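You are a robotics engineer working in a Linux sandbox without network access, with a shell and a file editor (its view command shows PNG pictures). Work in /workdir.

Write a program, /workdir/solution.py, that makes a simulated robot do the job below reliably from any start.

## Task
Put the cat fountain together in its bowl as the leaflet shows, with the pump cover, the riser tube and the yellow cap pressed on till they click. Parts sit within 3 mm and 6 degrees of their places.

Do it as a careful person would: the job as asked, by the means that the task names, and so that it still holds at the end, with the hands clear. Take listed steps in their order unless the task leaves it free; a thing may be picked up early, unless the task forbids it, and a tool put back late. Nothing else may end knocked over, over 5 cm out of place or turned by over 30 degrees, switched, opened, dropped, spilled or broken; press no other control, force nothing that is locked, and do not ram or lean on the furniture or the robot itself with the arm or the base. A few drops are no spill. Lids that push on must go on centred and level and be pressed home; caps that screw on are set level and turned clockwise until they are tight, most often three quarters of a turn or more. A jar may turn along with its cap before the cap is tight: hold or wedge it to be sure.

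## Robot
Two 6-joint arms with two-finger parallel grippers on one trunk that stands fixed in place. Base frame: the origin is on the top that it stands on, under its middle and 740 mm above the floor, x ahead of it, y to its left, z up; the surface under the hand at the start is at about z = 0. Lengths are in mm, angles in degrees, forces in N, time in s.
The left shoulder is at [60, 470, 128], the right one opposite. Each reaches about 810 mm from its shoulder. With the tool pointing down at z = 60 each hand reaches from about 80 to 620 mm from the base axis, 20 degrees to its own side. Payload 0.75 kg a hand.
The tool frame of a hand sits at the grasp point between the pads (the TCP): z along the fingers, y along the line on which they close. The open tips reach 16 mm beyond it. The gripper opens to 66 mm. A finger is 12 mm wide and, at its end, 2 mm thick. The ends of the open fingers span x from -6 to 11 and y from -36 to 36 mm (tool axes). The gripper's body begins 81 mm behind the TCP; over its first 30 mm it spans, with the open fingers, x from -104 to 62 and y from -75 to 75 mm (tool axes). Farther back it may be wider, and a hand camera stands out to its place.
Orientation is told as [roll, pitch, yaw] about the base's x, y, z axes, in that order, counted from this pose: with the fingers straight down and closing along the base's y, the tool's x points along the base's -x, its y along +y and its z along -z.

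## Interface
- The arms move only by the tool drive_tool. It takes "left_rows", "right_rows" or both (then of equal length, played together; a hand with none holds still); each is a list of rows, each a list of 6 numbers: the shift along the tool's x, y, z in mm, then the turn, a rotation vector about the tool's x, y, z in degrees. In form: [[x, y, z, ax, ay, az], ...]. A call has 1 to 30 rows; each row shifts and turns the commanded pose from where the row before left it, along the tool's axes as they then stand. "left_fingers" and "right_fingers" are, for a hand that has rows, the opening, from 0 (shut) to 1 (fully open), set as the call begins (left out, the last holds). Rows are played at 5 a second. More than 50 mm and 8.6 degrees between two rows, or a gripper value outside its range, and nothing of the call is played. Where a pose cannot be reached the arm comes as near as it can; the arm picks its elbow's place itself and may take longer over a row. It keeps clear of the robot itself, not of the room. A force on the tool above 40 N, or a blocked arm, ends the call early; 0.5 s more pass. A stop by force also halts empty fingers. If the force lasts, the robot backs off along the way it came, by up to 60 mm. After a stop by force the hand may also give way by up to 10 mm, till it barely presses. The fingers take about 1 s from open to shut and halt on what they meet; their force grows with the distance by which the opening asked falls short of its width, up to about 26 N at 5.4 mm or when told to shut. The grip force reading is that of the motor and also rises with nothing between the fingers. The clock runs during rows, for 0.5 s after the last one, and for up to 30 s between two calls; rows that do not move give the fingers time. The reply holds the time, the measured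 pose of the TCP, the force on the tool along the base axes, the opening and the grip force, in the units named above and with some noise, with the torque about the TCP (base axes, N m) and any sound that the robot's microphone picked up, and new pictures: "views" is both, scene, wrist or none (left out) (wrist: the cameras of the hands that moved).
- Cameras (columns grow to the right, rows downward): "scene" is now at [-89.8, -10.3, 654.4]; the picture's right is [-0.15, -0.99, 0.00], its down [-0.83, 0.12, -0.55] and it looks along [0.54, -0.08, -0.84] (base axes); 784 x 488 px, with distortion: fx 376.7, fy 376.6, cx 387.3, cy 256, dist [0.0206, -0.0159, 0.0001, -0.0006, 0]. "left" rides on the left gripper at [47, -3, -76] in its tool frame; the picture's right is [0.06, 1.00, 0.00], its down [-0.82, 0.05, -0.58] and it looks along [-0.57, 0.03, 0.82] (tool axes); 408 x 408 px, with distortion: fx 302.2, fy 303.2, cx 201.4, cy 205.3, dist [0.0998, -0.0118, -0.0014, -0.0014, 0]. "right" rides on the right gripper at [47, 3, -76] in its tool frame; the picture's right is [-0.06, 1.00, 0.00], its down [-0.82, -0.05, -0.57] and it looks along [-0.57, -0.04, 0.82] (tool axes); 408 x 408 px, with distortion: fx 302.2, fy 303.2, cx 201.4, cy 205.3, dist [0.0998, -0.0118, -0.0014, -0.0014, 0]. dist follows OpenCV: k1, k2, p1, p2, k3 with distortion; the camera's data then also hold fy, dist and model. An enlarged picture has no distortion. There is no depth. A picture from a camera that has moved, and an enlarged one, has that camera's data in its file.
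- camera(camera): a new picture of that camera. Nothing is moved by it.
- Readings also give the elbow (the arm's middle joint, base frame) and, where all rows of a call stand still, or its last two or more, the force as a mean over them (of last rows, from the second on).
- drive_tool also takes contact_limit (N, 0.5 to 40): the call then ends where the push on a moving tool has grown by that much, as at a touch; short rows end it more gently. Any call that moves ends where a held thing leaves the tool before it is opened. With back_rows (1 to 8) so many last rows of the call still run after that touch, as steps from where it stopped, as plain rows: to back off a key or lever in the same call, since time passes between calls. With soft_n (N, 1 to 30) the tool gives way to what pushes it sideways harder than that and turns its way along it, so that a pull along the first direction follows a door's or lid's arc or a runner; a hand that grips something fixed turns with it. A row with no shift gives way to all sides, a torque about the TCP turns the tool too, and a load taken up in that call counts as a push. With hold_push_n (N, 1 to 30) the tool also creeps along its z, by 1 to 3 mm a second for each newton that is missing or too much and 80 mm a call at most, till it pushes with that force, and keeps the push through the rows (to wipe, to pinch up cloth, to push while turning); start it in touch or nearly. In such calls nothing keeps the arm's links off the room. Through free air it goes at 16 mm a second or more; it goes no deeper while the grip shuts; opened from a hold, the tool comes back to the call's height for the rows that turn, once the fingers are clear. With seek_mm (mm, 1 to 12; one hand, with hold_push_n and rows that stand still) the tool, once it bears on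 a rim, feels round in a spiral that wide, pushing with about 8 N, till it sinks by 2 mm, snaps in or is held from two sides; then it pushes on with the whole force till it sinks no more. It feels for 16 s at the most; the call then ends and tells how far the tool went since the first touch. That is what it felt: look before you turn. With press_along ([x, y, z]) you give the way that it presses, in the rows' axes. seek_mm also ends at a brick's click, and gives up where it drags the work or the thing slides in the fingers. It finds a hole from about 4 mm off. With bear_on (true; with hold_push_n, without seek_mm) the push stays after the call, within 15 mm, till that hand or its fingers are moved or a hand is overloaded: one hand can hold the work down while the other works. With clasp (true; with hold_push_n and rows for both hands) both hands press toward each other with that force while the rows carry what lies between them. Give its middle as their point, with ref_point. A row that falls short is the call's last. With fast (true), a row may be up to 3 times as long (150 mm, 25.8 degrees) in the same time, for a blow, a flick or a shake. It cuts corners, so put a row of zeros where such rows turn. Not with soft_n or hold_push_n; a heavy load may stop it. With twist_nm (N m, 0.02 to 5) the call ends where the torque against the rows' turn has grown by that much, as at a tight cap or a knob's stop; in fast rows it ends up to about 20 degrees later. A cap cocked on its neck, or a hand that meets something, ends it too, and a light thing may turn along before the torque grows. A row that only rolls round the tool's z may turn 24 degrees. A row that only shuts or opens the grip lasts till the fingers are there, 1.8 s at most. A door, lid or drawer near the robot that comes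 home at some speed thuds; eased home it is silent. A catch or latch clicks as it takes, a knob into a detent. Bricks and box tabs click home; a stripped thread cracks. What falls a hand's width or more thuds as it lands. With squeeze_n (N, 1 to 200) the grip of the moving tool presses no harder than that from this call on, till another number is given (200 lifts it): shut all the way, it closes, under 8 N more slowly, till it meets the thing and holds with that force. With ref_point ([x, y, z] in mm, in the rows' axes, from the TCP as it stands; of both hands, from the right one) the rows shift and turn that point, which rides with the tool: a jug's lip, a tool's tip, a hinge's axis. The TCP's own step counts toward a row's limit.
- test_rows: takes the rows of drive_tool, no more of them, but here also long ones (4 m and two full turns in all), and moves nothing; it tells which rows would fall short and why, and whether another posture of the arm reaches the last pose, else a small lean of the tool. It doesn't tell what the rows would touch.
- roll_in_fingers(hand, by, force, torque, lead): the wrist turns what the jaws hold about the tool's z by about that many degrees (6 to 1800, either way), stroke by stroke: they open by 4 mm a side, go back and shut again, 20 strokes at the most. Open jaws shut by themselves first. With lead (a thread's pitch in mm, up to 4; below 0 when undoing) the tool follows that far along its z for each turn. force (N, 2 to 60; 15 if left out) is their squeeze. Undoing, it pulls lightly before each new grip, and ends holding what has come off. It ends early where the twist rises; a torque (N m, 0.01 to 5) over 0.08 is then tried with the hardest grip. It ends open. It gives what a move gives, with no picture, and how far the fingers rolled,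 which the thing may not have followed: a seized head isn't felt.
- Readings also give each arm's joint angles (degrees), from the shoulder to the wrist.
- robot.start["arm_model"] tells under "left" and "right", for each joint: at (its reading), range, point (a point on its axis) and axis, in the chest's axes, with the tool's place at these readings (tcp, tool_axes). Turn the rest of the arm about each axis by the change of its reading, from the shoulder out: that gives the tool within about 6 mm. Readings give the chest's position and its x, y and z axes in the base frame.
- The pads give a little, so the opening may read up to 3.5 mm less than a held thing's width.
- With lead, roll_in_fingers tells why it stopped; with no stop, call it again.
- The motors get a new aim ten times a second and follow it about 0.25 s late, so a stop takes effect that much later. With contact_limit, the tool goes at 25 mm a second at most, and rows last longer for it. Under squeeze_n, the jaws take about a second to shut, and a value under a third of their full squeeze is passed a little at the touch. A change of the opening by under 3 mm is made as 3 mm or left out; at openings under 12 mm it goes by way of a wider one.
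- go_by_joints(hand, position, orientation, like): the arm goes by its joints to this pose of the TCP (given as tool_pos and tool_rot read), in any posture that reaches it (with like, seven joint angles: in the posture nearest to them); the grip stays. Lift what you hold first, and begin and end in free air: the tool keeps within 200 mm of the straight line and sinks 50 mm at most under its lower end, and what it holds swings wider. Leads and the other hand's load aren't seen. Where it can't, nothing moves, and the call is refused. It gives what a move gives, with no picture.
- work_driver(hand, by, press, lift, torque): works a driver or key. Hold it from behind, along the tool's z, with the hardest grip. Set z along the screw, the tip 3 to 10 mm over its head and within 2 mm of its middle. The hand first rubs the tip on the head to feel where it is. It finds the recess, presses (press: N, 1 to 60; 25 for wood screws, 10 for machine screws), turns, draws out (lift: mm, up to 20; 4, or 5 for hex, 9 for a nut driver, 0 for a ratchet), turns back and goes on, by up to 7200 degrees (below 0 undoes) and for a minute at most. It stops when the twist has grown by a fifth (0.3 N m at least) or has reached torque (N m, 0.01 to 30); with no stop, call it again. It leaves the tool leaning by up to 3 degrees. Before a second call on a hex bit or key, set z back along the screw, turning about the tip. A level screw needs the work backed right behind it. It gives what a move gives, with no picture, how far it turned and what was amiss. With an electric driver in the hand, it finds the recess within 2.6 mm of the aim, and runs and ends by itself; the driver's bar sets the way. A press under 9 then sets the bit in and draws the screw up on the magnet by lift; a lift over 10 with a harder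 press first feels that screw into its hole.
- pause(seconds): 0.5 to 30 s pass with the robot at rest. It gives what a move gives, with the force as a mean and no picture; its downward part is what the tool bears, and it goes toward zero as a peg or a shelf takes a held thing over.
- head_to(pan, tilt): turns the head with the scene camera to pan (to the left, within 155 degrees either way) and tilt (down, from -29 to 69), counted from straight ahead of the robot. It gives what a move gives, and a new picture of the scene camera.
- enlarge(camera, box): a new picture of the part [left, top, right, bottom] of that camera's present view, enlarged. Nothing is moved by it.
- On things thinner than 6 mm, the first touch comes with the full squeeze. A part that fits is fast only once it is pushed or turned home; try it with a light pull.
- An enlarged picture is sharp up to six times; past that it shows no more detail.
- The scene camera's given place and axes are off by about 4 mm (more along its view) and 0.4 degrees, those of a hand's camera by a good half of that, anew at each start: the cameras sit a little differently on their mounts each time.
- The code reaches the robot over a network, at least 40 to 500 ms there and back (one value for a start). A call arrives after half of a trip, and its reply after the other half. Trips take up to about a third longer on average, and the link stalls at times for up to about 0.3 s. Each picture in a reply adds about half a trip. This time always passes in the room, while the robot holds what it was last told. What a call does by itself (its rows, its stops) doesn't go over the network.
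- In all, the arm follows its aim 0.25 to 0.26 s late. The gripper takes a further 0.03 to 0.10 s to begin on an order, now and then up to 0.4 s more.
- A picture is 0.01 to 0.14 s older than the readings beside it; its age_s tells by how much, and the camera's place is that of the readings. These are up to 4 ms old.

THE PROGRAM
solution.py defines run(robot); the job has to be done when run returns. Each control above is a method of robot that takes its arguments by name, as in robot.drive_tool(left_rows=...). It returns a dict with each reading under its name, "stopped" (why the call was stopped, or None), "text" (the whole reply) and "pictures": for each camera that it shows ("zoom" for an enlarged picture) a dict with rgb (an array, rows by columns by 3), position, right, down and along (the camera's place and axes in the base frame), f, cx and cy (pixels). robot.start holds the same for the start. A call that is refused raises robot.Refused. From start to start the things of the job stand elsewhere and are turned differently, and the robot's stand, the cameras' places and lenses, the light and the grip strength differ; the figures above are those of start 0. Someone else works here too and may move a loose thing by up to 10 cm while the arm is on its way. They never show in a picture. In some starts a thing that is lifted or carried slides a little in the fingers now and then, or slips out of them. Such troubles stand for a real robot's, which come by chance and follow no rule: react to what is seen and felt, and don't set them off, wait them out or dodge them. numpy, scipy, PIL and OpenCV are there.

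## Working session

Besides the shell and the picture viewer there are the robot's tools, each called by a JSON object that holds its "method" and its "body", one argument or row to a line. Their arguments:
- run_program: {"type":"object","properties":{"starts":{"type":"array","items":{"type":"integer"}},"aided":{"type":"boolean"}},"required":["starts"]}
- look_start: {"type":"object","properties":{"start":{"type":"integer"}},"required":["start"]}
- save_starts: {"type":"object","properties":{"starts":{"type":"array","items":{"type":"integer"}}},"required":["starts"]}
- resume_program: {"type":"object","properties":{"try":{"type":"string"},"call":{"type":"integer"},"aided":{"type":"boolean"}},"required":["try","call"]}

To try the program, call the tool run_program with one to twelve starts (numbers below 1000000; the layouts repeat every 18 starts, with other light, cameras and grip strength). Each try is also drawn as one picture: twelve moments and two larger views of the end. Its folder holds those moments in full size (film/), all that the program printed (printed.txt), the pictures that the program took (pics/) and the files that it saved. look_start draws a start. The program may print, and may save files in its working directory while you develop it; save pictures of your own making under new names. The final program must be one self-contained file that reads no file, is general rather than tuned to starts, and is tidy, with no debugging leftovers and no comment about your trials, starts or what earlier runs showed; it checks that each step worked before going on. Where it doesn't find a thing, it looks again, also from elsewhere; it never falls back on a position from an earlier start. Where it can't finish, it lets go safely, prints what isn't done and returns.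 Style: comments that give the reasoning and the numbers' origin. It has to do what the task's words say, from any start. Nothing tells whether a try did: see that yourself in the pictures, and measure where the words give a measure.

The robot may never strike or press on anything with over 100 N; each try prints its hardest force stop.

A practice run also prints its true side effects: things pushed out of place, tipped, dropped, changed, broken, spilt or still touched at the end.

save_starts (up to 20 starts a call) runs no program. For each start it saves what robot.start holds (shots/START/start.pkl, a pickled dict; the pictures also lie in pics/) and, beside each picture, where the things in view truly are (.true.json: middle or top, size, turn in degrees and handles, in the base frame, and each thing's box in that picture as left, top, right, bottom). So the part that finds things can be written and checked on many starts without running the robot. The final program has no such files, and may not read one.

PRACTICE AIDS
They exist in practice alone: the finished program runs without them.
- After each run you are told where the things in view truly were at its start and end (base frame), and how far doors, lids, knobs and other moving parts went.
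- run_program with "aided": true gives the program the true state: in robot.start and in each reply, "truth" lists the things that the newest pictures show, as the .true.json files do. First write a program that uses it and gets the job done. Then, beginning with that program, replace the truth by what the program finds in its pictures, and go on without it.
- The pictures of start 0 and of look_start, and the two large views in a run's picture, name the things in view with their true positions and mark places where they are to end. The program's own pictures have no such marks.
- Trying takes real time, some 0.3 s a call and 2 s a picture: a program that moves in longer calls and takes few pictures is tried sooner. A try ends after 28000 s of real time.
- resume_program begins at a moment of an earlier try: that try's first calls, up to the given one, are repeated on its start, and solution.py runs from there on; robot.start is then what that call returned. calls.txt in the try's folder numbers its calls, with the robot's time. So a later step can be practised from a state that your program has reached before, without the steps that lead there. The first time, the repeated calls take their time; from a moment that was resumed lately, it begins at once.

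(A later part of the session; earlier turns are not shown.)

```bash
cd /workdir/dev; cat m4_arm.py
```

```text
# ----------------------------------------------------------------------------
# The arms
# ----------------------------------------------------------------------------

# Link lengths, from arm_model with all joints turned back to zero.
ELBOW = np.array([59.55, 0.0, 300.0])
FOREARM, HAND = 300.0, 199.8
OPEN = 66.0             # full opening of the fingers
TIP = 16.0              # the tips reach this far beyond the TCP
PAD = 2.5               # middle of the pads along the tool's x: the tips span x from -6 to 11
SIGHT = unit(np.array([-0.57, 0.0, 0.82]))      # the hand camera's line of sight in the tool's axes
# Rough masses (kg) along the upper arm, forearm and hand; only the sag that they give is used.
UPPER_MASS, FORE_MASSES, HAND_MASS = (0.79, 0.7), ((0.32, 0.35), (0.41, 0.85)), (0.67, 0.475)
# Measured by moving each joint to and fro: it rests SAG degrees per N m of weight beyond its
# command, and friction holds it STICK degrees short (at the shoulder more under load).
SAG = np.array([0.0, 0.172, 0.155, 0.0, 0.0, 0.0])
STICK = np.array([0.26, 0.07, 0.45, 0.1, 0.08, 0.22])
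STICK_LOADED = np.array([0.0, 0.095, 0.0, 0.0, 0.0, 0.0])
STIFFNESS = np.array([43.0, 265.0, 227.0, 10.0, 37.0, 10.0])        # N m a radian, from pushing on the table
RANGES = np.array([(-172, -101, 5, -172, -102, -172), (172, 67, 175, 172, 123, 172)])     # 3 degrees inside arm_model's


def rows_through(*poses):
    """The rows that take the tool from the first pose through the others."""
    return [(b.minus(a).reshape(2, 3) @ a.R).ravel().tolist() for a, b in zip(poses, poses[1:])]


class Trouble(Exception):
    """A step did not go as it should."""


class Arm:
    """One arm. Poses are true ones: the joint readings' offsets are taken out once they are known."""

    def __init__(self, rig, hand):
        self.rig, self.hand = rig, hand
        model = rig.reply["arm_model"][hand]
        self.shoulder = np.add(rig.reply["chest position"], model["point"][1]).round()
        self.side = 1 if hand == "right" else -1
        self.offsets = np.zeros(6)          # true joint angles less their readings
        self.command, self.command_known = self.read_pose(rig.reply), False
        self.q = self.solve(self.command)   # joint readings
        self.mounts = []                    # the camera in the tool's frame, as told
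        self.mount_error = np.zeros(6)
        self.calibrated = False
        self.width = OPEN
        self.take(rig.reply)

    # Kinematics

    def chain(self, q):
        """The tool's pose for these joint angles, and each joint's axis and place."""
        waist = yawed(self.side * q[0])
        upper = waist @ pitched(q[1])
        fore = upper @ pitched(q[2])
        rolled = fore @ yawed(self.side * q[3])
        hand = rolled @ pitched(q[4])
        elbow = self.shoulder + upper @ ELBOW
        wrist = elbow + fore[:, 2] * FOREARM
        axes = np.array([self.side * UP, waist[:, 1], waist[:, 1], self.side * fore[:, 2], rolled[:, 1], self.side * hand[:, 2]])
        places = np.array([self.shoulder, self.shoulder, elbow, wrist, wrist, wrist])
        return Pose(wrist + hand[:, 2] * HAND, hand @ yawed(self.side * q[5])), axes, places

    def solve(self, pose):
        """Joint angles for a pose of the tool, elbow up. Beyond reach the arm is just stretched."""
        wrist = pose.p - HAND * pose.R[:, 2] - self.shoulder
        upper, crank = norm(ELBOW), np.arctan2(ELBOW[0], ELBOW[2])
        bend = np.arccos(np.clip((wrist @ wrist - upper ** 2 - FOREARM ** 2) / (2 * upper * FOREARM), -1, 1))
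        lift = (np.arctan2(norm(wrist[:2]), wrist[2]) - crank
                - np.arctan2(FOREARM * np.sin(bend), upper + FOREARM * np.cos(bend)))
        waist, lift, bend = heading(wrist), np.degrees(lift), np.degrees(bend + crank)
        m = (yawed(waist) @ pitched(lift + bend)).T @ pose.R
        roll, pitch, spin = np.degrees([np.arctan2(m[1, 2], m[0, 2]), np.arccos(np.clip(m[2, 2], -1, 1)),
                                        np.arctan2(m[2, 1], -m[2, 0])])
        return np.array([self.side * waist, lift, bend, self.side * roll, pitch, self.side * spin])

    def ease(self, pose):
        """Degrees that the tightest joint has to spare at this pose.

        The limits lie a little inside the joints' ranges, and keep the elbow and wrist from
        getting straight, where small moves of the tool take large ones of the joints.
        """
        q = self.solve(pose)
        return float(np.minimum(q - [-150, -95, 30, -80, 15, -165], [150, 65, 172, 80, 120, 165] - q).min())

    def lever(self, q, point):
        """Millimetres that the point moves for a degree of each joint (3 by 6)."""
        _, axes, places = self.chain(q)
        return np.radians(np.cross(axes, point - places)).T

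    def aim(self, q, way):
        """The command under which the joints come to rest at q, each moving its way (-1 to 1)."""
        tool, axes, (_, shoulder, elbow, wrist, _, _) = self.chain(q)
        beyond = [(m, elbow + (wrist - elbow) * at) for m, at in FORE_MASSES]
        beyond.append((HAND_MASS[0], wrist + (tool.p - wrist) * HAND_MASS[1]))
        upper = (UPPER_MASS[0], shoulder + (elbow - shoulder) * UPPER_MASS[1])
        load = np.zeros(6)
        for j, place, masses in ((1, shoulder, beyond + [upper]), (2, elbow, beyond)):
            load[j] = sum(m * axes[j] @ np.cross(at - place, -9.81e-3 * UP) for m, at in masses)
        return q - SAG * load + way * (STICK + STICK_LOADED * np.abs(load))

    # Readings

    def read_pose(self, reply):
        axes = Rotation.from_euler("xyz", reply[self.hand + "_tool_rot"], degrees=True).as_matrix()
        return Pose(reply[self.hand + "_tool_pos"], axes @ TOOL_DOWN)

    def take(self, reply):
        pose = self.read_pose(reply)
        self.q = self.solve(pose)
        self.width = reply[self.hand + "_gripper_width"]
        self.force = np.array(reply[self.hand + "_wrist_force"])
        if self.hand in reply.get("pictures", {}):
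            self.mounts.append(pose.inv() @ camera_pose(reply["pictures"][self.hand]))

    @property
    def pose(self):
        return self.chain(self.q + self.offsets)[0]

    @property
    def told_mount(self):
        return Pose(np.mean([m.p for m in self.mounts], 0), Rotation.from_matrix([m.R for m in self.mounts]).mean().as_matrix())

    @property
    def mount(self):
        return self.told_mount.nudged(self.mount_error)

    def pieces(self):
        """Points that span the motor behind the shoulder, the upper arm, the forearm and the hand."""
        tool, _, (_, shoulder, elbow, wrist, _, _) = self.chain(self.q + self.offsets)
        cube = np.array([(x, y, z) for x in (-45, 45) for y in (-45, 45) for z in (-45, 45)])
        links = [np.vstack([a + cube, b + cube]) for a, b in ((shoulder - [130, 0, 80], shoulder), (shoulder, elbow), (elbow, wrist))]
        return links + [tool(np.vstack([hand_points(OPEN), finger_points(OPEN)]))]

    def view(self, picture):
        """The hand camera's picture, at its true pose and with the fingers marked as hidden."""
        view = View(picture)
        self.q = view.joints = self.solve(view.pose @ self.told_mount.inv())
        view.tool = self.pose
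        view.pose = view.tool @ self.mount
        # A finger's outline (x, z, thickness) as this camera shows it, a little enlarged.
        outline = [(-1.5, 16.5, 2.5), (10, 16.5, 2.5), (-12, -46, 20), (21, -32, 16), (36, -60, 22)]
        for side in (-1, 1):
            corners = [(x, side * (self.width / 2 + y), z) for x, z, thick in outline for y in (0, thick)]
            view.hide(view.tool(corners), view.f * (0.016 if self.calibrated else 0.06))
        return view

    def look(self, points=None, margin=10.0):
        """A picture, enlarged to these points and margin mm around them."""
        if points is None:
            return self.view(self.rig.robot.camera(camera=self.hand)["pictures"][self.hand])
        return self.view(self.rig.enlarged(self.hand, self.pose @ self.mount, points, margin))

    # Moves

    def play(self, commands, width=None, **options):
        """Sends the arm through these joint commands, one to a row."""
        goals = [self.command]
        for q in commands:
            last, step = goals[-1], self.chain(np.clip(q, *RANGES))[0].minus(goals[-1])
            pieces = int(max(norm(step[:3]) / 48, norm(step[3:]) / 8.3)) + 1      # a row's limits
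            goals += [last.nudged(step * (k + 1) / pieces) for k in range(pieces)]
        if width is not None:
            options[self.hand + "_fingers"] = float(np.clip(width / OPEN, 0, 1))
        views = options.pop("views", "none")
        for k in range(1, len(goals), 30):
            options[self.hand + "_rows"] = rows_through(self.command, *goals[k:k + 30])
            reply = self.rig.call("drive_tool", views=views if k + 30 >= len(goals) else "none", **options)
            self.command = goals[k:k + 30][-1]
            # After a stop, or a row that fell short, the robot counts on from a command of its own.
            if reply["stopped"] or "out of reach" in reply["text"] and norm(self.read_pose(reply).p - self.command.p) > 15:
                self.command, self.command_known = self.chain(self.aim(self.q, 0.0))[0], False
                raise Trouble(f"the {self.hand} arm was stopped: {reply['stopped'] or 'out of reach'}")
        return reply

    def follow(self, path, **options):
        """Leads the joints through the readings in path, each commanded ahead by its friction."""
        path = np.array([self.q] + list(path))
        way, commands = np.zeros(6), []
        for k in range(1, len(path)):
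            change = path[min(k + 1, len(path) - 1)] - path[k - 1]
            way = np.where(np.abs(change) > 0.03, np.sign(change), way)
            commands.append(self.aim(path[k], way))
        # Two rows to catch up. Then the commands go to the middle of the friction's band, where
        # the joints do not creep.
        return self.play(commands + commands[-1:] * 2 + [self.aim(path[-1], 0.0)], **options)

    def move(self, *goals, speed=150.0, **options):
        """Straight lines through the goals, gently started and ended."""
        poses = [self.pose, *goals]
        steps = [b.minus(a) for a, b in zip(poses, goals)]
        spins = np.diff([self.solve(pose)[5] for pose in poses])
        times = np.cumsum([0.0] + [max(norm(step[:3]) / speed, max(norm(step[3:]), abs(spin)) / 28.0, 1e-3)
                                   for step, spin in zip(steps, spins)])
        shares = np.linspace(0, 1, int(times[-1] * 5 * 1.3) + 2)[1:]
        path = []
        for at in np.interp(shares - 0.3 * np.sin(2 * np.pi * shares) / (2 * np.pi), times / times[-1], range(len(poses))):
            k = min(int(at), len(steps) - 1)
            path.append(self.solve(poses[k].nudged(steps[k] * (at - k))) - self.offsets)
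        return self.follow(path, **options)

    def jump(self, goal):
        """Goes there by the joints. Rows count from the command, which only this makes known."""
        q = self.aim(self.solve(goal) - self.offsets, 0.0)
        command = self.chain(q)[0]
        angles = Rotation.from_matrix(command.R @ TOOL_DOWN).as_euler("xyz", degrees=True)
        self.rig.call("go_by_joints", hand=self.hand, position=command.p.tolist(), orientation=angles.tolist(),
                      like=np.insert(q, 2, 0.0).tolist())
        self.command, self.command_known = command, True

    def admits(self, *goals):
        """Whether the robot lets the arm go through these poses, which it does not near its own body."""
        rows = rows_through(self.command, *(self.chain(self.aim(self.solve(goal) - self.offsets, 0.0))[0] for goal in goals))
        return "fall short" not in self.rig.robot.test_rows(**{self.hand + "_rows": rows})["text"]

    def line_up(self, point, goal, within=0.4):
        """Turns the wrist till a dip of the shoulder will take a point (tool frame) to goal.

        Waist and elbow move in jerks of a millimetre or two, so they are left standing. The wrist
        follows small commands with some scatter, so it may need a few goes.
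        """
        command, extra = self.solve(self.command), np.zeros(2)
        for attempt in range(12):
            lever = self.lever(self.q + self.offsets, self.pose(point))[:, [1, 3, 4]]
            step = np.linalg.solve(lever, goal - self.pose(point))[1:]
            miss = step * np.linalg.norm(lever[:, 1:], axis=0)
            off = np.abs(miss) > within + 0.03 * attempt
            if not off.any():
                return
            before = self.q[3:5]
            command[3:5] = np.where(off, before + step + np.sign(step) * (0.06 + extra), before)
            self.play([command] * 2)
            extra = np.where(off & (np.abs(self.q[3:5] - before) < 0.07), extra + 0.06, 0.0)

    def dip(self, depth):
        """Lowers the tool by the shoulder alone, so that it stays lined up."""
        command, q = self.solve(self.command), self.q.copy()
        rate = self.lever(q + self.offsets, self.pose.p)[2, 1]
        commands = []
        for share in (0.0, 0.35, 0.7, 1.0, 1.0):
            command[1] = self.aim(q - np.eye(6)[1] * share * depth / rate, 1.0)[1]
            commands.append(command.copy())
        return self.play(commands)

    def press(self, point, force):
        """Bears straight down on a point with about this force.

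        It lets up in the same call: under a lasting push the soft wrist creeps aside.
        """
        torque = -np.degrees(self.lever(self.q + self.offsets, point)[2]) * force / 1000
        rest = self.aim(self.q, 0.0)
        push = self.aim(self.q, np.clip(torque, -1, 1)) - rest + np.degrees(torque / STIFFNESS)
        self.play([rest + push * share for share in (0.5, 1.0, 1.0, 0.3, 0.0)])

    def fingers(self, width):
        """Sets the opening, and waits for the fingers: they take about 1 s for the whole way."""
        self.play([self.solve(self.command)] * 5, width=width)

    def facing(self, point, lean=0.0, roll=0.0):
        """Tool axes at point: the tips lean away from the shoulder; roll 0 has the camera on its side."""
        return yawed(heading(point - self.shoulder)) @ pitched(-lean) @ yawed(roll) @ TOOL_DOWN


class Rig:
    """The robot, with its latest readings."""

    def __init__(self, robot):
        self.robot, self.reply = robot, robot.start
        self.lenses = {name: (p["f"], np.array([p["cx"], p["cy"]]), np.array(p["rgb"].shape[1::-1]))
                       for name, p in robot.start["pictures"].items()}
        self.arms = [Arm(self, "right"), Arm(self, "left")]
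        self.snaps = 0          # how many clicks the microphone has picked up

    def call(self, name, **arguments):
        self.reply = getattr(self.robot, name)(**arguments)
        for arm in self.arms:
            arm.take(self.reply)
        self.snaps += "snap" in str(self.reply.get("heard"))
        if self.reply.get("heard"): note("heard", self.reply["heard"])
        return self.reply

    def enlarged(self, camera, pose, points, margin):
        f, centre, size = self.lenses[camera]
        d = pose.inv()(np.reshape(points, (-1, 3)))
        uv = centre + f * d[:, :2] / np.maximum(d[:, 2:], 20.0)
        low, high = np.clip(uv.min(0), 0, size), np.clip(uv.max(0), 0, size)
        # The box has the picture's shape, and is enlarged six times at most.
        part = np.clip(((high - low + 2 * margin * f / max(d[:, 2].mean(), 20.0)) / size).max(), 1 / 6, 1.0)
        corner = np.clip((low + high - size * part) / 2, 0, size * (1 - part))
        box = np.r_[corner, corner + size * part].round().astype(int).tolist()
        return self.robot.enlarge(camera=camera, box=box)["pictures"]["zoom"]
```

```bash
cd /workdir/dev; cat m5_plan.py m6_cal.py
```

```text
# ----------------------------------------------------------------------------
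# Planning
# ----------------------------------------------------------------------------

class Thing:
    """A part and where it is."""

    def __init__(self, part, pose):
        self.part, self.pose = part, pose

    @property
    def solid(self):
        return self.part.shape, self.pose


# The trunk and the arms' bases, each with its foot: x, y, radius and height.
ROBOT_BODY = ((0, 0, 50, 12), (0, 0, 28, 500), (60, 470, 92, 60), (60, 470, 42, 170), (60, -470, 92, 60), (60, -470, 42, 170))


class Relief:
    """A map of how high things reach over the table, each grown sideways by 8 mm, and the wall's x."""
    CELL, CORNER = 4.0, np.array([-300.0, -900.0])

    def __init__(self, things, least=0.0):
        self.heights, self.wall = np.full((300, 450), least, np.float32), np.inf
        for x, y, radius, top in ROBOT_BODY:
            self.cover(ring(radius) + [x, y, 0], top)
        for thing in things:
            pose = thing.pose
            if thing.part is BOWL:
                # Just the rim's outer edge: grown by 8 mm it takes in the wall, and leaves room to work beside it.
                for a, b in zip(ring(86), np.roll(ring(86), 1, 0)):
                    self.cover(pose([a, b]), BOWL.shape.height)
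                self.cover(pose(ring(80)), 15)
            elif thing.part is TABLE:
                # From afar its edge is told to within 10 mm.
                self.wall = pose.p[0] - 10
            elif thing.part is LEAFLET:
                for x in range(0, 190, 10):
                    self.cover(pose([(x, -210, 0), (x, 210, 0), (x + 10, 210, 0), (x + 10, -210, 0)]), min(1.73 * (x + 10), 265))
            else:
                corners = pose(thing.part.shape.corners)
                self.cover(corners, corners[:, 2].max())
        self.heights = cv2.dilate(self.heights, cv2.getStructuringElement(cv2.MORPH_ELLIPSE, (5, 5)))

    def cells(self, points):
        return np.clip(np.round((points[..., :2] - self.CORNER) / self.CELL).astype(np.int32), 0, np.array(self.heights.shape) - 1)

    def cover(self, points, top):
        layer = np.zeros_like(self.heights)
        cv2.fillConvexPoly(layer, cv2.convexHull(self.cells(points)[:, ::-1].astype(np.int32)), float(top))
        np.maximum(self.heights, layer, out=self.heights)

    def under(self, points):
        i, j = np.moveaxis(self.cells(points), -1, 0)
        return self.heights[i, j]

    def headroom(self, points):
        return float((points[:, 2] - self.under(points)).min())

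    def clearance(self, points):
        return min(self.headroom(points), self.wall - points[:, 0].max())


def ring(radius):
    a = np.radians(np.arange(0, 360, 15))
    return radius * np.column_stack([np.cos(a), np.sin(a), 0 * a])


def finger_points(width):
    return np.array([(x, side * (width / 2 + y), z) for side in (-1, 1)
                     for xs, y, z in (((-6, 11), 2, TIP), ((-9, 16), 11, -12)) for x in xs])


def hand_points(width):
    """Points on the hand above the fingers' ends: their roots, the camera, the body and the wrist."""
    roots = [(x, side * (width / 2 + y), z) for side in (-1, 1)
             for xs, y, z in (((-12, 26), 17, -32), ((-14, 10, 34), 22, -48)) for x in xs]
    camera = [(x, y, -60) for x in (33, 62) for y in (-20, 0, 20)]
    body = [(x, y, -81) for x in np.linspace(-104, 62, 9) for y in np.linspace(-75, 75, 8)]
    wrist = [(x, y, z) for x in (-60, 60) for y in (-40, 0, 40) for z in (-140, -200)]
    return np.array(roots + camera + body + wrist)


def underside(shape):
    """Points over a part's underside, close enough that the riser cannot pass between them."""
    hull = cv2.convexHull(shape.corners[:, :2].astype(np.float32))
    grid = np.arange(-80.0, 81.0, 16.0)
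    return np.vstack([shape.corners] + [(x, y, 0) for x in grid for y in grid if cv2.pointPolygonTest(hull, (x, y), False) > 0])


def travel(arm, goal, things, load=np.zeros((0, 3)), **options):
    """Takes the hand and its load (points in the tool's frame) to goal, over or round the things."""
    if not arm.command_known:
        arm.move(arm.pose.raised(30), speed=60)
        arm.jump(arm.pose)
    # Someone may have moved a low part, so all of the table counts as 28 mm high, as the holder's peg is.
    relief = Relief(things, 28.0)
    points = np.vstack([hand_points(arm.width), finger_points(arm.width), load])
    start = arm.pose
    ends = np.array([arm.solve(start), arm.solve(goal)])
    outs = np.array([start.p, goal.p]) - arm.shoulder
    polar = np.array([(norm(out[:2]), heading(out), out[2]) for out in outs])
    shares = np.linspace(0, 1, int(max(norm(goal.p - start.p) / 14, np.abs(ends[1] - ends[0]).max() / 5)) + 3)
    routes = []
    # The hand swings round its shoulder; drawn in or pushed out on the way it may get by lower.
    for bulge in (0, -60, 60, -120, -200):
        poses = []
        for share in shares:
            radius, azimuth, height = polar[0] + (polar[1] - polar[0]) * share
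            place = arm.shoulder + yawed(azimuth) @ [radius + bulge * np.sin(np.pi * share), 0, height]
            poses.append(Pose(place, arm.chain(ends[0] + (ends[1] - ends[0]) * share)[0].R))
        needs = np.array([max(0.0, 12.0 - relief.headroom(pose(points))) for pose in poses])
        # The hand is up two poses (about 25 mm) ahead of each obstacle, and climbs 20 mm a pose.
        apart = np.abs(np.arange(len(poses))[:, None] - np.arange(len(poses)))
        lifts = np.maximum((needs - 20.0 * np.maximum(apart - 2, 0)).max(1), 0.0)
        poses = [pose.raised(lift) for pose, lift in zip(poses, lifts)]
        short = max(0.0, -min(min(arm.ease(pose), relief.wall - pose(points)[:, 0].max()) for pose in poses))
        routes.append((lifts.max() + 0.3 * abs(bulge) + 100.0 * short, poses, lifts))
        if routes[-1][0] < 18:
            break
    _, poses, lifts = min(routes, key=lambda route: route[0])
    if lifts[0] > 3:
        arm.move(poses[0], speed=100)
    if lifts[-1] > 3:
        arm.move(*poses[1:])
        return arm.move(goal, speed=80, **options)
    return arm.move(*poses[1:], **options)


def home(arm):
    """In front of its shoulder the hand is out of the scene camera's way."""
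    return Pose(arm.shoulder + [240, 0, 110], TOOL_DOWN)


def park(arm, things):
    if norm(arm.pose.p - home(arm).p) > 30:
        travel(arm, home(arm), things)


class Plan:
    """A transfer: arm takes the part at source with its tool at grasp (part's frame), and sets it at goal."""

    def __init__(self, cost, arm, grasp, source, goal, opening):
        self.cost, self.arm, self.grasp, self.source, self.goal, self.opening = cost, arm, grasp, source, goal, opening


def awkwardness(arm, tool, rise, relief, points):
    """How ill a pose of the tool suits the arm, which also has to reach rise mm above it."""
    above = tool.raised(rise)
    if norm(above.p - HAND * above.R[:, 2] - arm.shoulder) > 2 * FOREARM or arm.ease(above) < 1 or arm.ease(tool) < 1:
        return np.inf
    room = relief.clearance(tool(points))
    if room < 3:
        return np.inf
    q = arm.solve(tool)
    # A camera tells distance worst. If it looks from aside, that error is sideways, where it matters.
    oblique = np.degrees(np.arccos(-tool.R[2] @ SIGHT))
    # A nearly straight elbow steers badly; a rolled wrist only costs time.
    return (0.5 * max(0.0, 55 - arm.solve(above)[2]) + 0.6 * max(0.0, 15 - room) + max(0.0, oblique - 45)
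            + 0.15 * abs(q[3]) + 0.04 * abs(q[5]))


def way_back(tool, source):
    """The way from which the tool comes to a part: from above, but along its fingers if it would not see it from there."""
    if source.tilt > OVERTURNED and tool.R[2] @ SIGHT > -0.4:
        return tool.R[:, 2] / min(tool.R[2, 2], -0.6)
    return UP


def crowding(part, tool, relief):
    """A cost for how near the open fingers come to other things, and the best opening.

    The relief is 8 mm wider than the things, so a low cost means little room, not yet a touch.
    """
    options = []
    for cost, spare in ((0, 22), (6, 9)):
        opening = part.opening(spare)
        points = tool(np.vstack([finger_points(opening), finger_points(part.width) * [0.3, 1, 1]]))
        overlap = np.maximum(relief.under(points) - points[:, 2] - 8, 0).sum()
        fits = overlap < 120 and points[:, 2].min() > -4 and relief.clearance(tool(hand_points(opening))) >= 3
        options.append((cost + 0.5 * overlap if fits else np.inf, opening))
    return min(options)


def transfers(arms, part, sources, goals, rise, relief):
    """The ways to bring the part from any source to any goal, coming down from rise mm above; the best first."""
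    hand, plans = hand_points(part.width + 10), []
    for slant, grasp in part.grasps(sources[0], goals[0]):
        if len(plans) > 40 and slant > min(plan.cost for plan in plans) + 8:
            break
        for arm in arms:
            last, goal = min(((awkwardness(arm, goal @ grasp, rise, relief, hand), goal) for goal in goals), key=lambda c: c[0])
            for source in sources if last < np.inf else ():
                tool = source @ grasp
                first = max(awkwardness(arm, tool.shifted(way_back(tool, source) * back), 70 - back, relief, hand)
                            for back in ((0, 70) if source.tilt > OVERTURNED else (0,)))
                crowd, opening = crowding(part, tool, relief) if first < np.inf else (np.inf, 0)
                if crowd < np.inf:
                    plans.append(Plan(slant + 0.5 * first + crowd + last, arm, grasp, source, goal, opening))
    return sorted(plans, key=lambda plan: plan.cost)


# ----------------------------------------------------------------------------
# Calibration
# ----------------------------------------------------------------------------

def adjust(arms, sightings, rough):
    """Fits joint offsets and camera mounts so that all sightings show one level bowl on the table.

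    A sighting is (arm, joint readings, the bowl in the camera's frame). Returns the bowl's place
    and each sighting's miss in mm.
    """
    middle = BOWL.shape.middle
    mounts = {arm: arm.told_mount for arm in arms}

    def misses(x):
        out = []
        for arm, q, seen in sightings:
            own = x[3 + 12 * arms.index(arm):][:12]
            bowl = arm.chain(q + own[:6])[0] @ mounts[arm].nudged(own[6:]) @ seen
            # A sighting is good to about 0.2 mm and 0.1 degrees.
            out.append(np.r_[(bowl(middle) - middle - x[:3]) / 0.2, np.degrees(bowl.R[:2, 2]) / 0.1])
        return np.array(out)

    # What the robot's description allows: some degrees at the joints, some mm at the cameras.
    start = np.r_[rough, np.zeros(12 * len(arms))]
    allowed = np.r_[6, 6, 0.3, np.tile([2, 1, 1, 3, 3, 3, 3, 2, 4, 0.3, 0.3, 0.3], len(arms))]
    x = least_squares(lambda x: np.r_[misses(x).ravel(), (x - start) / allowed], start, loss="soft_l1", x_scale=allowed).x
    for k, arm in enumerate(arms):
        arm.offsets, arm.mount_error = x[3 + 12 * k:9 + 12 * k], x[9 + 12 * k:15 + 12 * k]
    return x[:3], 0.2 * np.linalg.norm(misses(x)[:, :3], axis=1)


def sight_bowl(arm, view, place, sure):
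    """The bowl near place, in a picture of a hand whose pose is as yet unsure by some degrees."""
    along = unit(place - view.pose.p)
    tilts, depths = ((0,), (-4, 0, 4)) if sure else ((-5, -2.5, 0, 2.5, 5), (-12, -6, 0, 6, 12))
    middle = BOWL.shape.middle
    guesses = [Pose(place + middle + along * d, turn([a, b, 0])) @ Pose(-middle) for a in tilts for b in tilts for d in depths]
    return locate(view, BOWL.shape, guesses, 15 if sure else 35, spread_of(10, 10, 3, 0.1), level=False, tries=6)


# Lean, sideways lean, roll and distance from the bowl for the calibration's pictures: the leans
# tell the camera's height on the hand, the rolls its place across, the distances the elbow's offset.
CALIBRATION_VIEWS = [(5, 0, 0, 230), (20, 10, 25, 190), (0, 10, 70, 210), (-8, 0, 30, 170),
                     (22, -8, 0, 260), (0, -10, -70, 210), (18, -10, -35, 180), (-8, 0, 0, 180)]


def viewpoint(arm, place, relief, lean, sideways, roll, distance):
    """A pose from which the hand's camera looks at place, leaning more where the arm needs it."""
    for more in range(0, 40, 3):
        axes = turn(unit((place - arm.shoulder) * [1, 1, 0]) * sideways) @ arm.facing(place, lean + more, roll)
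        camera = Pose(R=axes) @ arm.mount
        pose = Pose(place + UP * 40 - camera.p - camera.R[:, 2] * distance, axes)
        pose.p[2] = max(pose.p[2], 135.0)
        if arm.ease(pose) > 3 and relief.clearance(pose(hand_points(OPEN))) > 35:
            return pose
    return None


def calibrate(rig, place, things):
    """Calibrates both arms on the bowl, which stands near place. Returns its true place."""
    sightings, relief = [], Relief(things)
    for arm in rig.arms:
        for spec in CALIBRATION_VIEWS:
            pose = viewpoint(arm, place, relief, *spec)
            if pose is None:
                continue
            view = arm.view(travel(arm, pose, things, views="wrist")["pictures"][arm.hand])
            fit = sight_bowl(arm, view, place, arm.calibrated)
            if fit.share > 0.55:
                sightings.append((arm, view.joints, view.pose.inv() @ fit.pose))
                place, misses = adjust(rig.arms, sightings, place)
                arm.calibrated = sum(s[0] is arm for s in sightings) >= 4
        park(arm, things)
        if not arm.calibrated or np.sort(misses)[-2] > 1.5:
            raise Trouble(f"the {arm.hand} hand's pictures of the bowl do not agree")
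    note("cal", place, round(misses.max(), 1), len(misses), *[a.offsets for a in rig.arms])
    return place
```

```bash
cd /workdir/dev; cat m7_survey.py; sed -n 1,230p m8_job.py
```

```text
# ----------------------------------------------------------------------------
# Finding the things on the table
# ----------------------------------------------------------------------------

class Head:
    """The scene camera. Its first aim (pan, tilt) shows all of the table that the hands reach."""

    def __init__(self, rig):
        self.rig, self.told, self.error = rig, None, np.zeros(3)
        self.aims = [(0, 55), (-12, 52), (12, 52)]

    def aim_elsewhere(self):
        self.aims.append(self.aims.pop(0))

    def look(self, points=None, margin=10.0):
        if points is None:
            pan, tilt = self.aims[0]
            view = View(self.rig.call("head_to", pan=pan, tilt=tilt)["pictures"]["scene"])
            self.told = view.pose
        else:
            view = View(self.rig.enlarged("scene", self.told.shifted(self.error), points, margin))
        view.pose = view.pose.shifted(self.error)
        return view


def table_grid(things, step, margin=0.0):
    """Points over the table, margin mm inside its edges. While it is not among the things: over the hands' reach."""
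    x, y, _ = next((thing.pose.p for thing in things if thing.part is TABLE), (650, 0, 0))
    half = TABLE.shape.radius - margin
    return np.stack(np.meshgrid(np.arange(-60, x - margin, step), np.arange(y - half, y + half, step), [0.0], indexing="ij"), -1)[:, :, 0]


def tones(view):
    """Brightness, redness and blueness of each pixel, as logarithms."""
    logs = np.log(view.image + 4.0)
    return np.dstack([logs.mean(2), logs[..., 0] - logs[..., 1], np.maximum(logs[..., 2] - logs[..., 1], -1.4)])


def wood_tone(view):
    """The table's tone. The parts' colours count from it, which takes out the light and the camera's cast."""
    uv = view.project(table_grid([], 8.0))
    seen = view.sample(uv[view.open_at(uv)], tones(view))
    # Wood is reddish and low in blue under any of the cameras' colour casts.
    wood = seen[(seen[:, 1] > 0.02) & (np.abs(seen[:, 2] + 0.35) < 0.2)]
    return np.median(wood if len(wood) else seen, 0)


def off_colour(tone, part):
    """How far tones lie from the part's, in tolerances. Shade changes brightness far more than hue."""
    return (tone - part.colour) / (0.4 * np.abs(part.colour) + [0.35, 0.06, 0.06])


def blur_others(view, part, wood):
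    """Blurs away the edges that are not near the part's hue. Brightness is no guide: in the bowl white looks dark."""
    own = (np.linalg.norm(off_colour(tones(view) - wood, part)[..., 1:], axis=2) < 1.5).astype(np.uint8)
    own = cv2.dilate(cv2.erode(own, np.ones((3, 3), np.uint8)), np.ones((19, 19), np.uint8))
    keep = cv2.GaussianBlur(own.astype(np.float32), (0, 0), 3)[..., None]
    view.image = keep * view.image + (1 - keep) * cv2.GaussianBlur(view.image, (0, 0), 8)


def likeness(view, off, unknown):
    """From 1 for pixels whose tone is well within its tolerance (off < 1) to 0."""
    like = (1 / (1 + (off ** 2).sum(2) ** 2)).astype(np.float32)
    like[view.hidden > 0] = like[[0, -1]] = like[:, [0, -1]] = unknown
    return like


def wood_likeness(view, tone):
    # Wood looks paler where it is lit more.
    return likeness(view, (tone - tone[..., :1].clip(-0.1, 0.3) * [0, -0.2, 0.35]) / [0.7, 0.13, 0.14], 0.4)


def find_table(view):
    """The table is the largest patch of wood, and stands square to the robot."""
    wood = (wood_likeness(view, tones(view) - wood_tone(view)) > 0.5).astype(np.uint8)
    patches = cv2.findContours(cv2.morphologyEx(wood, cv2.MORPH_OPEN, np.ones((5, 5), np.uint8)),
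                               cv2.RETR_EXTERNAL, cv2.CHAIN_APPROX_SIMPLE)[0]
    x, y, _ = view.on_level(max(patches, key=cv2.contourArea)[:, 0], 0).T
    note("table", round(x.max()), round(y.min()), round(y.max()))
    return Thing(TABLE, Pose([x.max(), (y.min() + y.max()) / 2, 0]))


def likely_places(view, tone, part, things, least=0.05):
    """Poses at which the part's outline is filled with its colour and has wood round it, the best first."""
    wood, shape = wood_likeness(view, tone), part.shape
    own = likeness(view, off_colour(tone, part), 0.0) * (1 - wood)
    grid = table_grid(things, np.clip(shape.radius / 6, 3, 10), 10 + shape.radius / 3)
    rests = [pose @ Pose(-shape.middle * [1, 1, 0])
             for pose in turned(Pose(UP * part.rest), range(0, 360, 20) if part is CARTRIDGE else [0])]
    # Spots a little within the outline: each lies a fifth of the way from one corner to another.
    pairs = np.random.default_rng(0).choice(shape.corners, (2, 60))
    spots = 0.8 * pairs[0] + 0.2 * pairs[1]
    merits = []
    for rest in rests:
        corners = rest(shape.corners)
        inner = np.mean([view.sample(view.project(grid + spot), own) for spot in rest(spots)], 0)
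        outline = []
        for way in ring(1.0)[::2]:
            # The outline is made by the part's foot on the near side and by its top on the far side.
            near, far = (corners[np.argmax(corners @ (way + UP * slant))] for slant in (-0.5, 0.5))
            outline.append(grid + 9 * way + np.where(((grid - view.pose.p) @ way > 0)[..., None], far, near))
        outline = [a + (b - a) * share for a, b in zip(outline, np.roll(outline, 1, 0))
                   for share in np.linspace(0, 1, int(np.abs(b - a).mean() / 12) + 1, endpoint=False)]
        merits.append(inner * np.mean([view.sample(view.project(spot), wood) for spot in outline], 0) ** 2)
    best, merit = np.argmax(merits, 0), np.max(merits, 0)
    peaks = np.argwhere((merit == cv2.dilate(merit, np.ones((9, 9), np.uint8))) & (merit > least))
    peaks = peaks[np.argsort(-merit[tuple(peaks.T)])]
    return [rests[best[i, j]].shifted(grid[i, j]) for i, j in peaks]


def confirm(eye, part, place, known):
    """The fit of the part near place in an enlarged picture."""
    shape = part.shape
    view = eye.look(place(shape.corners), 15 + shape.radius)
    # Steps of turn move the part's rim by about 4 mm.
    step = max(4.0, 230 / shape.radius)
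    angles = np.arange(-40, 41, step) if part is CARTRIDGE else np.arange(0, part.period or 1, step)
    guesses = [pose.raised(up) @ Pose(-shape.middle) for pose in turned(place @ Pose(shape.middle), angles) for up in (-4, 0, 4)]
    others = [thing.solid for thing in known if thing.part is BOWL]
    return locate(view, shape, guesses, 10 + 0.15 * shape.radius, spread_of(5, 3, 0.3, 5 if part.period else 0.01), others, tries=8)


def find_leaflet(view, bowl):
    """The leaflet stands somewhere behind the bowl and faces the robot."""
    guesses = [Pose(bowl.pose.p + [x, y, 0], yawed(angle))
               for x in range(110, 300, 30) for y in range(-150, 151, 60) for angle in range(-15, 16, 3)]
    fit = locate(view, LEAFLET.shape, guesses, 35, spread_of(20, 2, 0.5, 4), [bowl.solid], tries=12)
    note("leaflet", fit, fit.pose.p, round(fit.pose.yaw))
    return [Thing(LEAFLET, fit.pose.upright())] if fit.share > 0.25 else []


def hide_robot(view, arms):
    for x, y, radius, top in ROBOT_BODY:
        # Above 80 mm the trunk leans back, out of the pictures.
        view.hide(np.vstack([ring(radius), ring(radius) + UP * min(top, 80)]) + [x, y, 0], 2)
    for arm in arms:
        for piece in arm.pieces():
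            view.hide(piece, 2)


def search(eye, wanted, known):
    """The wanted parts that a camera shows among the known things."""
    view = eye.look()
    hide_robot(view, [arm for arm in eye.rig.arms if arm is not eye])
    tone, found = tones(view) - wood_tone(view), []
    # A large part has room for a small one of its colour, so the large ones are taken out first.
    for part in sorted(wanted, key=lambda part: -part.shape.radius):
        for thing in known + found:
            view.hide(thing.pose(thing.part.shape.corners), 2)
        for place in likely_places(view, tone, part, known)[:3]:
            fit = confirm(eye, part, place, known + found)
            note("confirm", part.name, fit, fit.pose.p, round(fit.pose.yaw))
            if fit.share > 0.4:
                found.append(Thing(part, fit.pose.upright()))
                if part is BOWL:
                    found += find_leaflet(view, found[-1])
                break
    return found
# ----------------------------------------------------------------------------
# The job
# ----------------------------------------------------------------------------

# The leaflet's order, and for each part the one in the fountain by which it is lined up.
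STEPS = [(PUMP, BOWL), (IMPELLER, PUMP), (COVER, PUMP), (SLEEVE, COVER), (RISER, COVER), (CARRIER, RISER),
         (CARTRIDGE, CARRIER), (CARTRIDGE, CARRIER), (DISH, RISER), (FLOWER, RISER), (CAP, RISER)]
FOUND, CLEAR, PLAUSIBLE = 0.62, 0.5, 0.33       # shares of a right fit are 0.45 to 0.9, those of a wrong one up to 0.3
PATIENCE = 7        # so many setbacks in a row end the job


def measure(arm, shape, pose, spread, span, steps, others):
    """Fits the shape near pose to a close picture of the arm's camera.

    steps: lists of nudges to the pose to start from; a list is tried only if those before it fit badly.
    """
    view = arm.look(pose(shape.corners), span + 8)
    best = Fit(pose)
    for step in steps:
        fit = locate(view, shape, [pose.nudged(nudge) for nudge in step], span, spread,
                     [other.solid for other in others], level=False, tries=4 + len(step) // 20, expected=pose)
        best = max(best, fit, key=lambda fit: fit.merit)
        if best.merit > CLEAR:
            break
    return best


def nudges(way, shifts, yaws=(0,), tilts=((0, 0, 0),)):
    return [np.r_[way * shift, np.add(tilt, UP * yaw)] for shift in shifts for yaw in yaws for tilt in tilts]


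def yaws_of(part, most):
    """Turns of up to most degrees, in steps that move the part's rim by 3 mm at most."""
    step = min(170 / part.shape.radius, 5.0)
    count = int(min(most, part.period / 2) / step + 0.5)
    return np.arange(-count, count + 1) * step


def leaning(angle):
    return [(0, 0, 0)] + list(ring(angle)[::3])


def falls(part):
    """Groups of tilts at which a fallen part may lie: first those on a flat top, then those propped on something."""
    if part is RISER:
        return [(0,), (90,)], [(50, 70, 110, 130)]
    if part.waist:
        return [(0,), (part.waist[2],), (180,)], [(12, 24), (152, 166), (40, 60, 120, 140)]
    return [(0,)], [(12, 24), (36, 48)]


def attitudes(part, tilts, yaw):
    """Axes in which a part that fell with this yaw may lie at these tilts."""
    yaws = yaw + np.arange(0, min(part.period, 90) or 1, np.clip(170 / part.shape.radius, 5, 15)) - min(part.period, 90) / 2
    return [yawed(way) @ pitched(tilt) @ yawed(spin) for tilt in tilts
            for way in np.linspace(0, 360, 1 + int(36 * np.sin(np.radians(tilt))), endpoint=False)
            for spin in yaws - way * bool(part.period)]


class Job:
    def __init__(self, robot):
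        self.rig = Rig(robot)
        self.head = Head(self.rig)
        self.loose = []         # things that are not fitted
        self.built = []         # the bowl, and the parts that are fitted in it
        self.rim = None         # the bowl's pose as the scene camera sees it
        self.holder = None      # where the riser stands on its holder
        self.arm = None         # the arm at work
        self.held = None        # the thing in its fingers, in the tool's frame
        self.released = None    # the pose in which this step's part last left the fingers
        self.snaps = 0          # the clicks heard before this step

    @property
    def things(self):
        return self.loose + self.built

    @property
    def steps_left(self):
        return STEPS[max(len(self.built) - 1, 0):]

    @property
    def clicked(self):
        return self.rig.snaps > self.snaps

    def last(self, part):
        return [thing for thing in self.built if thing.part is part][-1]

    def lying(self, part):
        return [thing for thing in self.loose if thing.part is part]

    def missing(self, part):
        return len(self.lying(part)) < sum(step[0] is part for step in self.steps_left)

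    def park(self):
        for arm in self.rig.arms:
            park(arm, self.things)

    def choose(self, arm):
        """Sets this arm to work; the other makes way."""
        if self.arm not in (None, arm):
            park(self.arm, self.things)
        self.arm = arm

    def go(self, arm, goal):
        """Takes this arm to goal with what it holds."""
        self.choose(arm)
        load = self.held.pose(underside(self.held.part.shape)) if self.held else np.zeros((0, 3))
        travel(arm, goal, self.things, load)
        arm.jump(goal)

    # Looking from afar

    def prepare(self):
        """Finds the things, and calibrates the arms and the scene camera on the bowl."""
        for arm in self.rig.arms:
            arm.jump(home(arm))
        self.head.error = np.zeros(3)
        self.loose = [find_table(self.head.look())]
        self.loose += search(self.head, [BOWL] + [part for part, _ in STEPS], self.loose)
        if not self.lying(BOWL) or not self.lying(LEAFLET):
            self.head.aim_elsewhere()
            raise Trouble("the bowl and the leaflet are not in sight")
        bowl = self.lying(BOWL)[0]
        before = self.rim_near(bowl.pose, 8, spread_of(5, 3, 0.3, 0.01))
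        place = calibrate(self.rig, bowl.pose.p * [1, 1, 0], self.things)
        if norm(self.rim_near(before, 8).p - before.p) > 1.5:
            raise Trouble("the bowl was moved during the calibration")
        self.head.error = place - before.p
        self.rim = Pose(place, before.R)
        for thing in self.loose:
            thing.pose = thing.pose.shifted(self.head.error)
        self.loose.remove(bowl)
        self.built = [Thing(BOWL, Pose(place))]
        self.holder = next((thing.pose.p for thing in self.lying(RISER)), None)

    def rim_near(self, pose, span, spread=spread_of(5, 0.1, 0.05, 0.01)):
        """The bowl's pose by its rim, as the scene camera sees it. While an arm hides it, nothing is learnt."""
        view = self.head.look(pose(RIM.corners), span + 80)
        hide_robot(view, self.rig.arms)
        if self.held:
            view.hide((self.arm.pose @ self.held.pose)(self.held.part.shape.corners), 4)
        if len(visible_edges(view, RIM, pose)[0]) < 50:
            return pose
        fit = locate(view, RIM, [pose], span, spread, tries=4 + span // 8, expected=pose)
        note("rim", fit, pose)
        if fit.share < 0.25:
            raise Trouble("the bowl is not where it was")
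        return fit.pose

    def check_bowl(self):
        if norm((self.rim_near(self.rim, 10).p - self.rim.p)[:2]) > 3:
            raise Trouble("the bowl is not where it was")

    def shift_fountain(self, by):
        for thing in self.built:
            thing.pose = thing.pose.shifted(by)

    def survey(self):
        """Finds the bowl and the loose parts afresh."""
        self.park()
        # A wide picture is too coarse to tell the rim from the carrier's edge, so a close one follows.
        shift = (self.rim_near(self.rim_near(self.rim, 130), 10).p - self.rim.p) * [1, 1, 0]
        if norm(shift) > 3:
            self.rim = self.rim.shifted(shift)
            self.shift_fountain(shift)
        parts = [part for part, _ in self.steps_left]
        # From here an overturned part may pass for an upright one, so one that was handled is left to retrieve.
        wanted = [part for part in parts if not (self.released and part is parts[0])]
        before = self.loose
        self.loose = self.lying(TABLE) + (find_leaflet(self.head.look(), self.built[0]) or self.lying(LEAFLET))
        self.loose += search(self.head, wanted, self.things)
        # A hand's camera may have measured the earlier poses more exactly, or where this camera cannot see.
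        for old in before:
            same = [new for new in self.lying(old.part) if old.part.apart(new.pose, old.pose) < 12]
            if same:
                same[0].pose = old.pose
            elif self.missing(old.part):
                self.loose.append(old)

    def look_around(self, part):
        """Seeks a part with the hands' cameras: first behind the bowl, where the scene camera cannot see."""
        bowl = self.built[0].pose.p
        spots = [(bowl + [130, 0, 0], arm) for arm in self.rig.arms]
        spots += [(arm.shoulder * [1, 1, 0] + yawed(arm.side * azimuth) @ [radius, 0, 0], arm) for arm in self.rig.arms
                  for radius, azimuth in ((480, 0), (480, 35), (450, 75), (250, 60), (250, 0))]
        for spot, arm in spots:
            pose = viewpoint(arm, spot, Relief(self.things), -5, 0, 0, 300)
            if pose is not None:
                self.go(arm, pose)
                self.loose += search(arm, [part], self.things)
                if not self.missing(part):
                    return
        raise Trouble(f"the {part.name} is nowhere to be seen")

    def spots(self, eye, part, least):
        """Where this camera shows the part's colour on the table, with at least this merit."""
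        view = eye.look()
        hide_robot(view, [arm for arm in self.rig.arms if arm is not eye])
        tone = tones(view) - wood_tone(view)
        for thing in self.things:
            view.hide(thing.pose(thing.part.shape.corners), 2)
        return [pose(part.shape.middle) for pose in likely_places(view, tone, part, self.things, least)[:2]]

    def retrieve(self, part):
        """Seeks a part that has left the fingers: where its colour shows clearly, where it fell, and in the bowl."""
        def places():
            yield from self.spots(self.head, part, 0.4)
            yield self.released(part.shape.middle)
            yield from self.spots(self.arm, part, 0.3)
            yield self.built[0].pose.p
            yield from self.spots(self.arm, part, 0.3)
            self.park()
            yield from self.spots(self.head, part, 0.1)

        best, seen = Fit(self.released), []
        for place in places():
            if all(norm((place - other)[:2]) > 45 for other in seen):
                seen.append(place)
                best = max(best, self.examine(part, place * [1, 1, 0]), key=lambda fit: fit.evidence)
            if self.convinces(part, best):
                break
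        note("FOUND", round(best.share, 2), best.pose(part.shape.middle), round(best.pose.tilt))
        if best.share > 0.45:
            self.loose.append(Thing(part, best.pose))

    # Looking closely

    def examine(self, part, place):
        """The best fit of the part within 70 mm of a place: also on top of other things, tilted or overturned."""
        shape = part.shape
```

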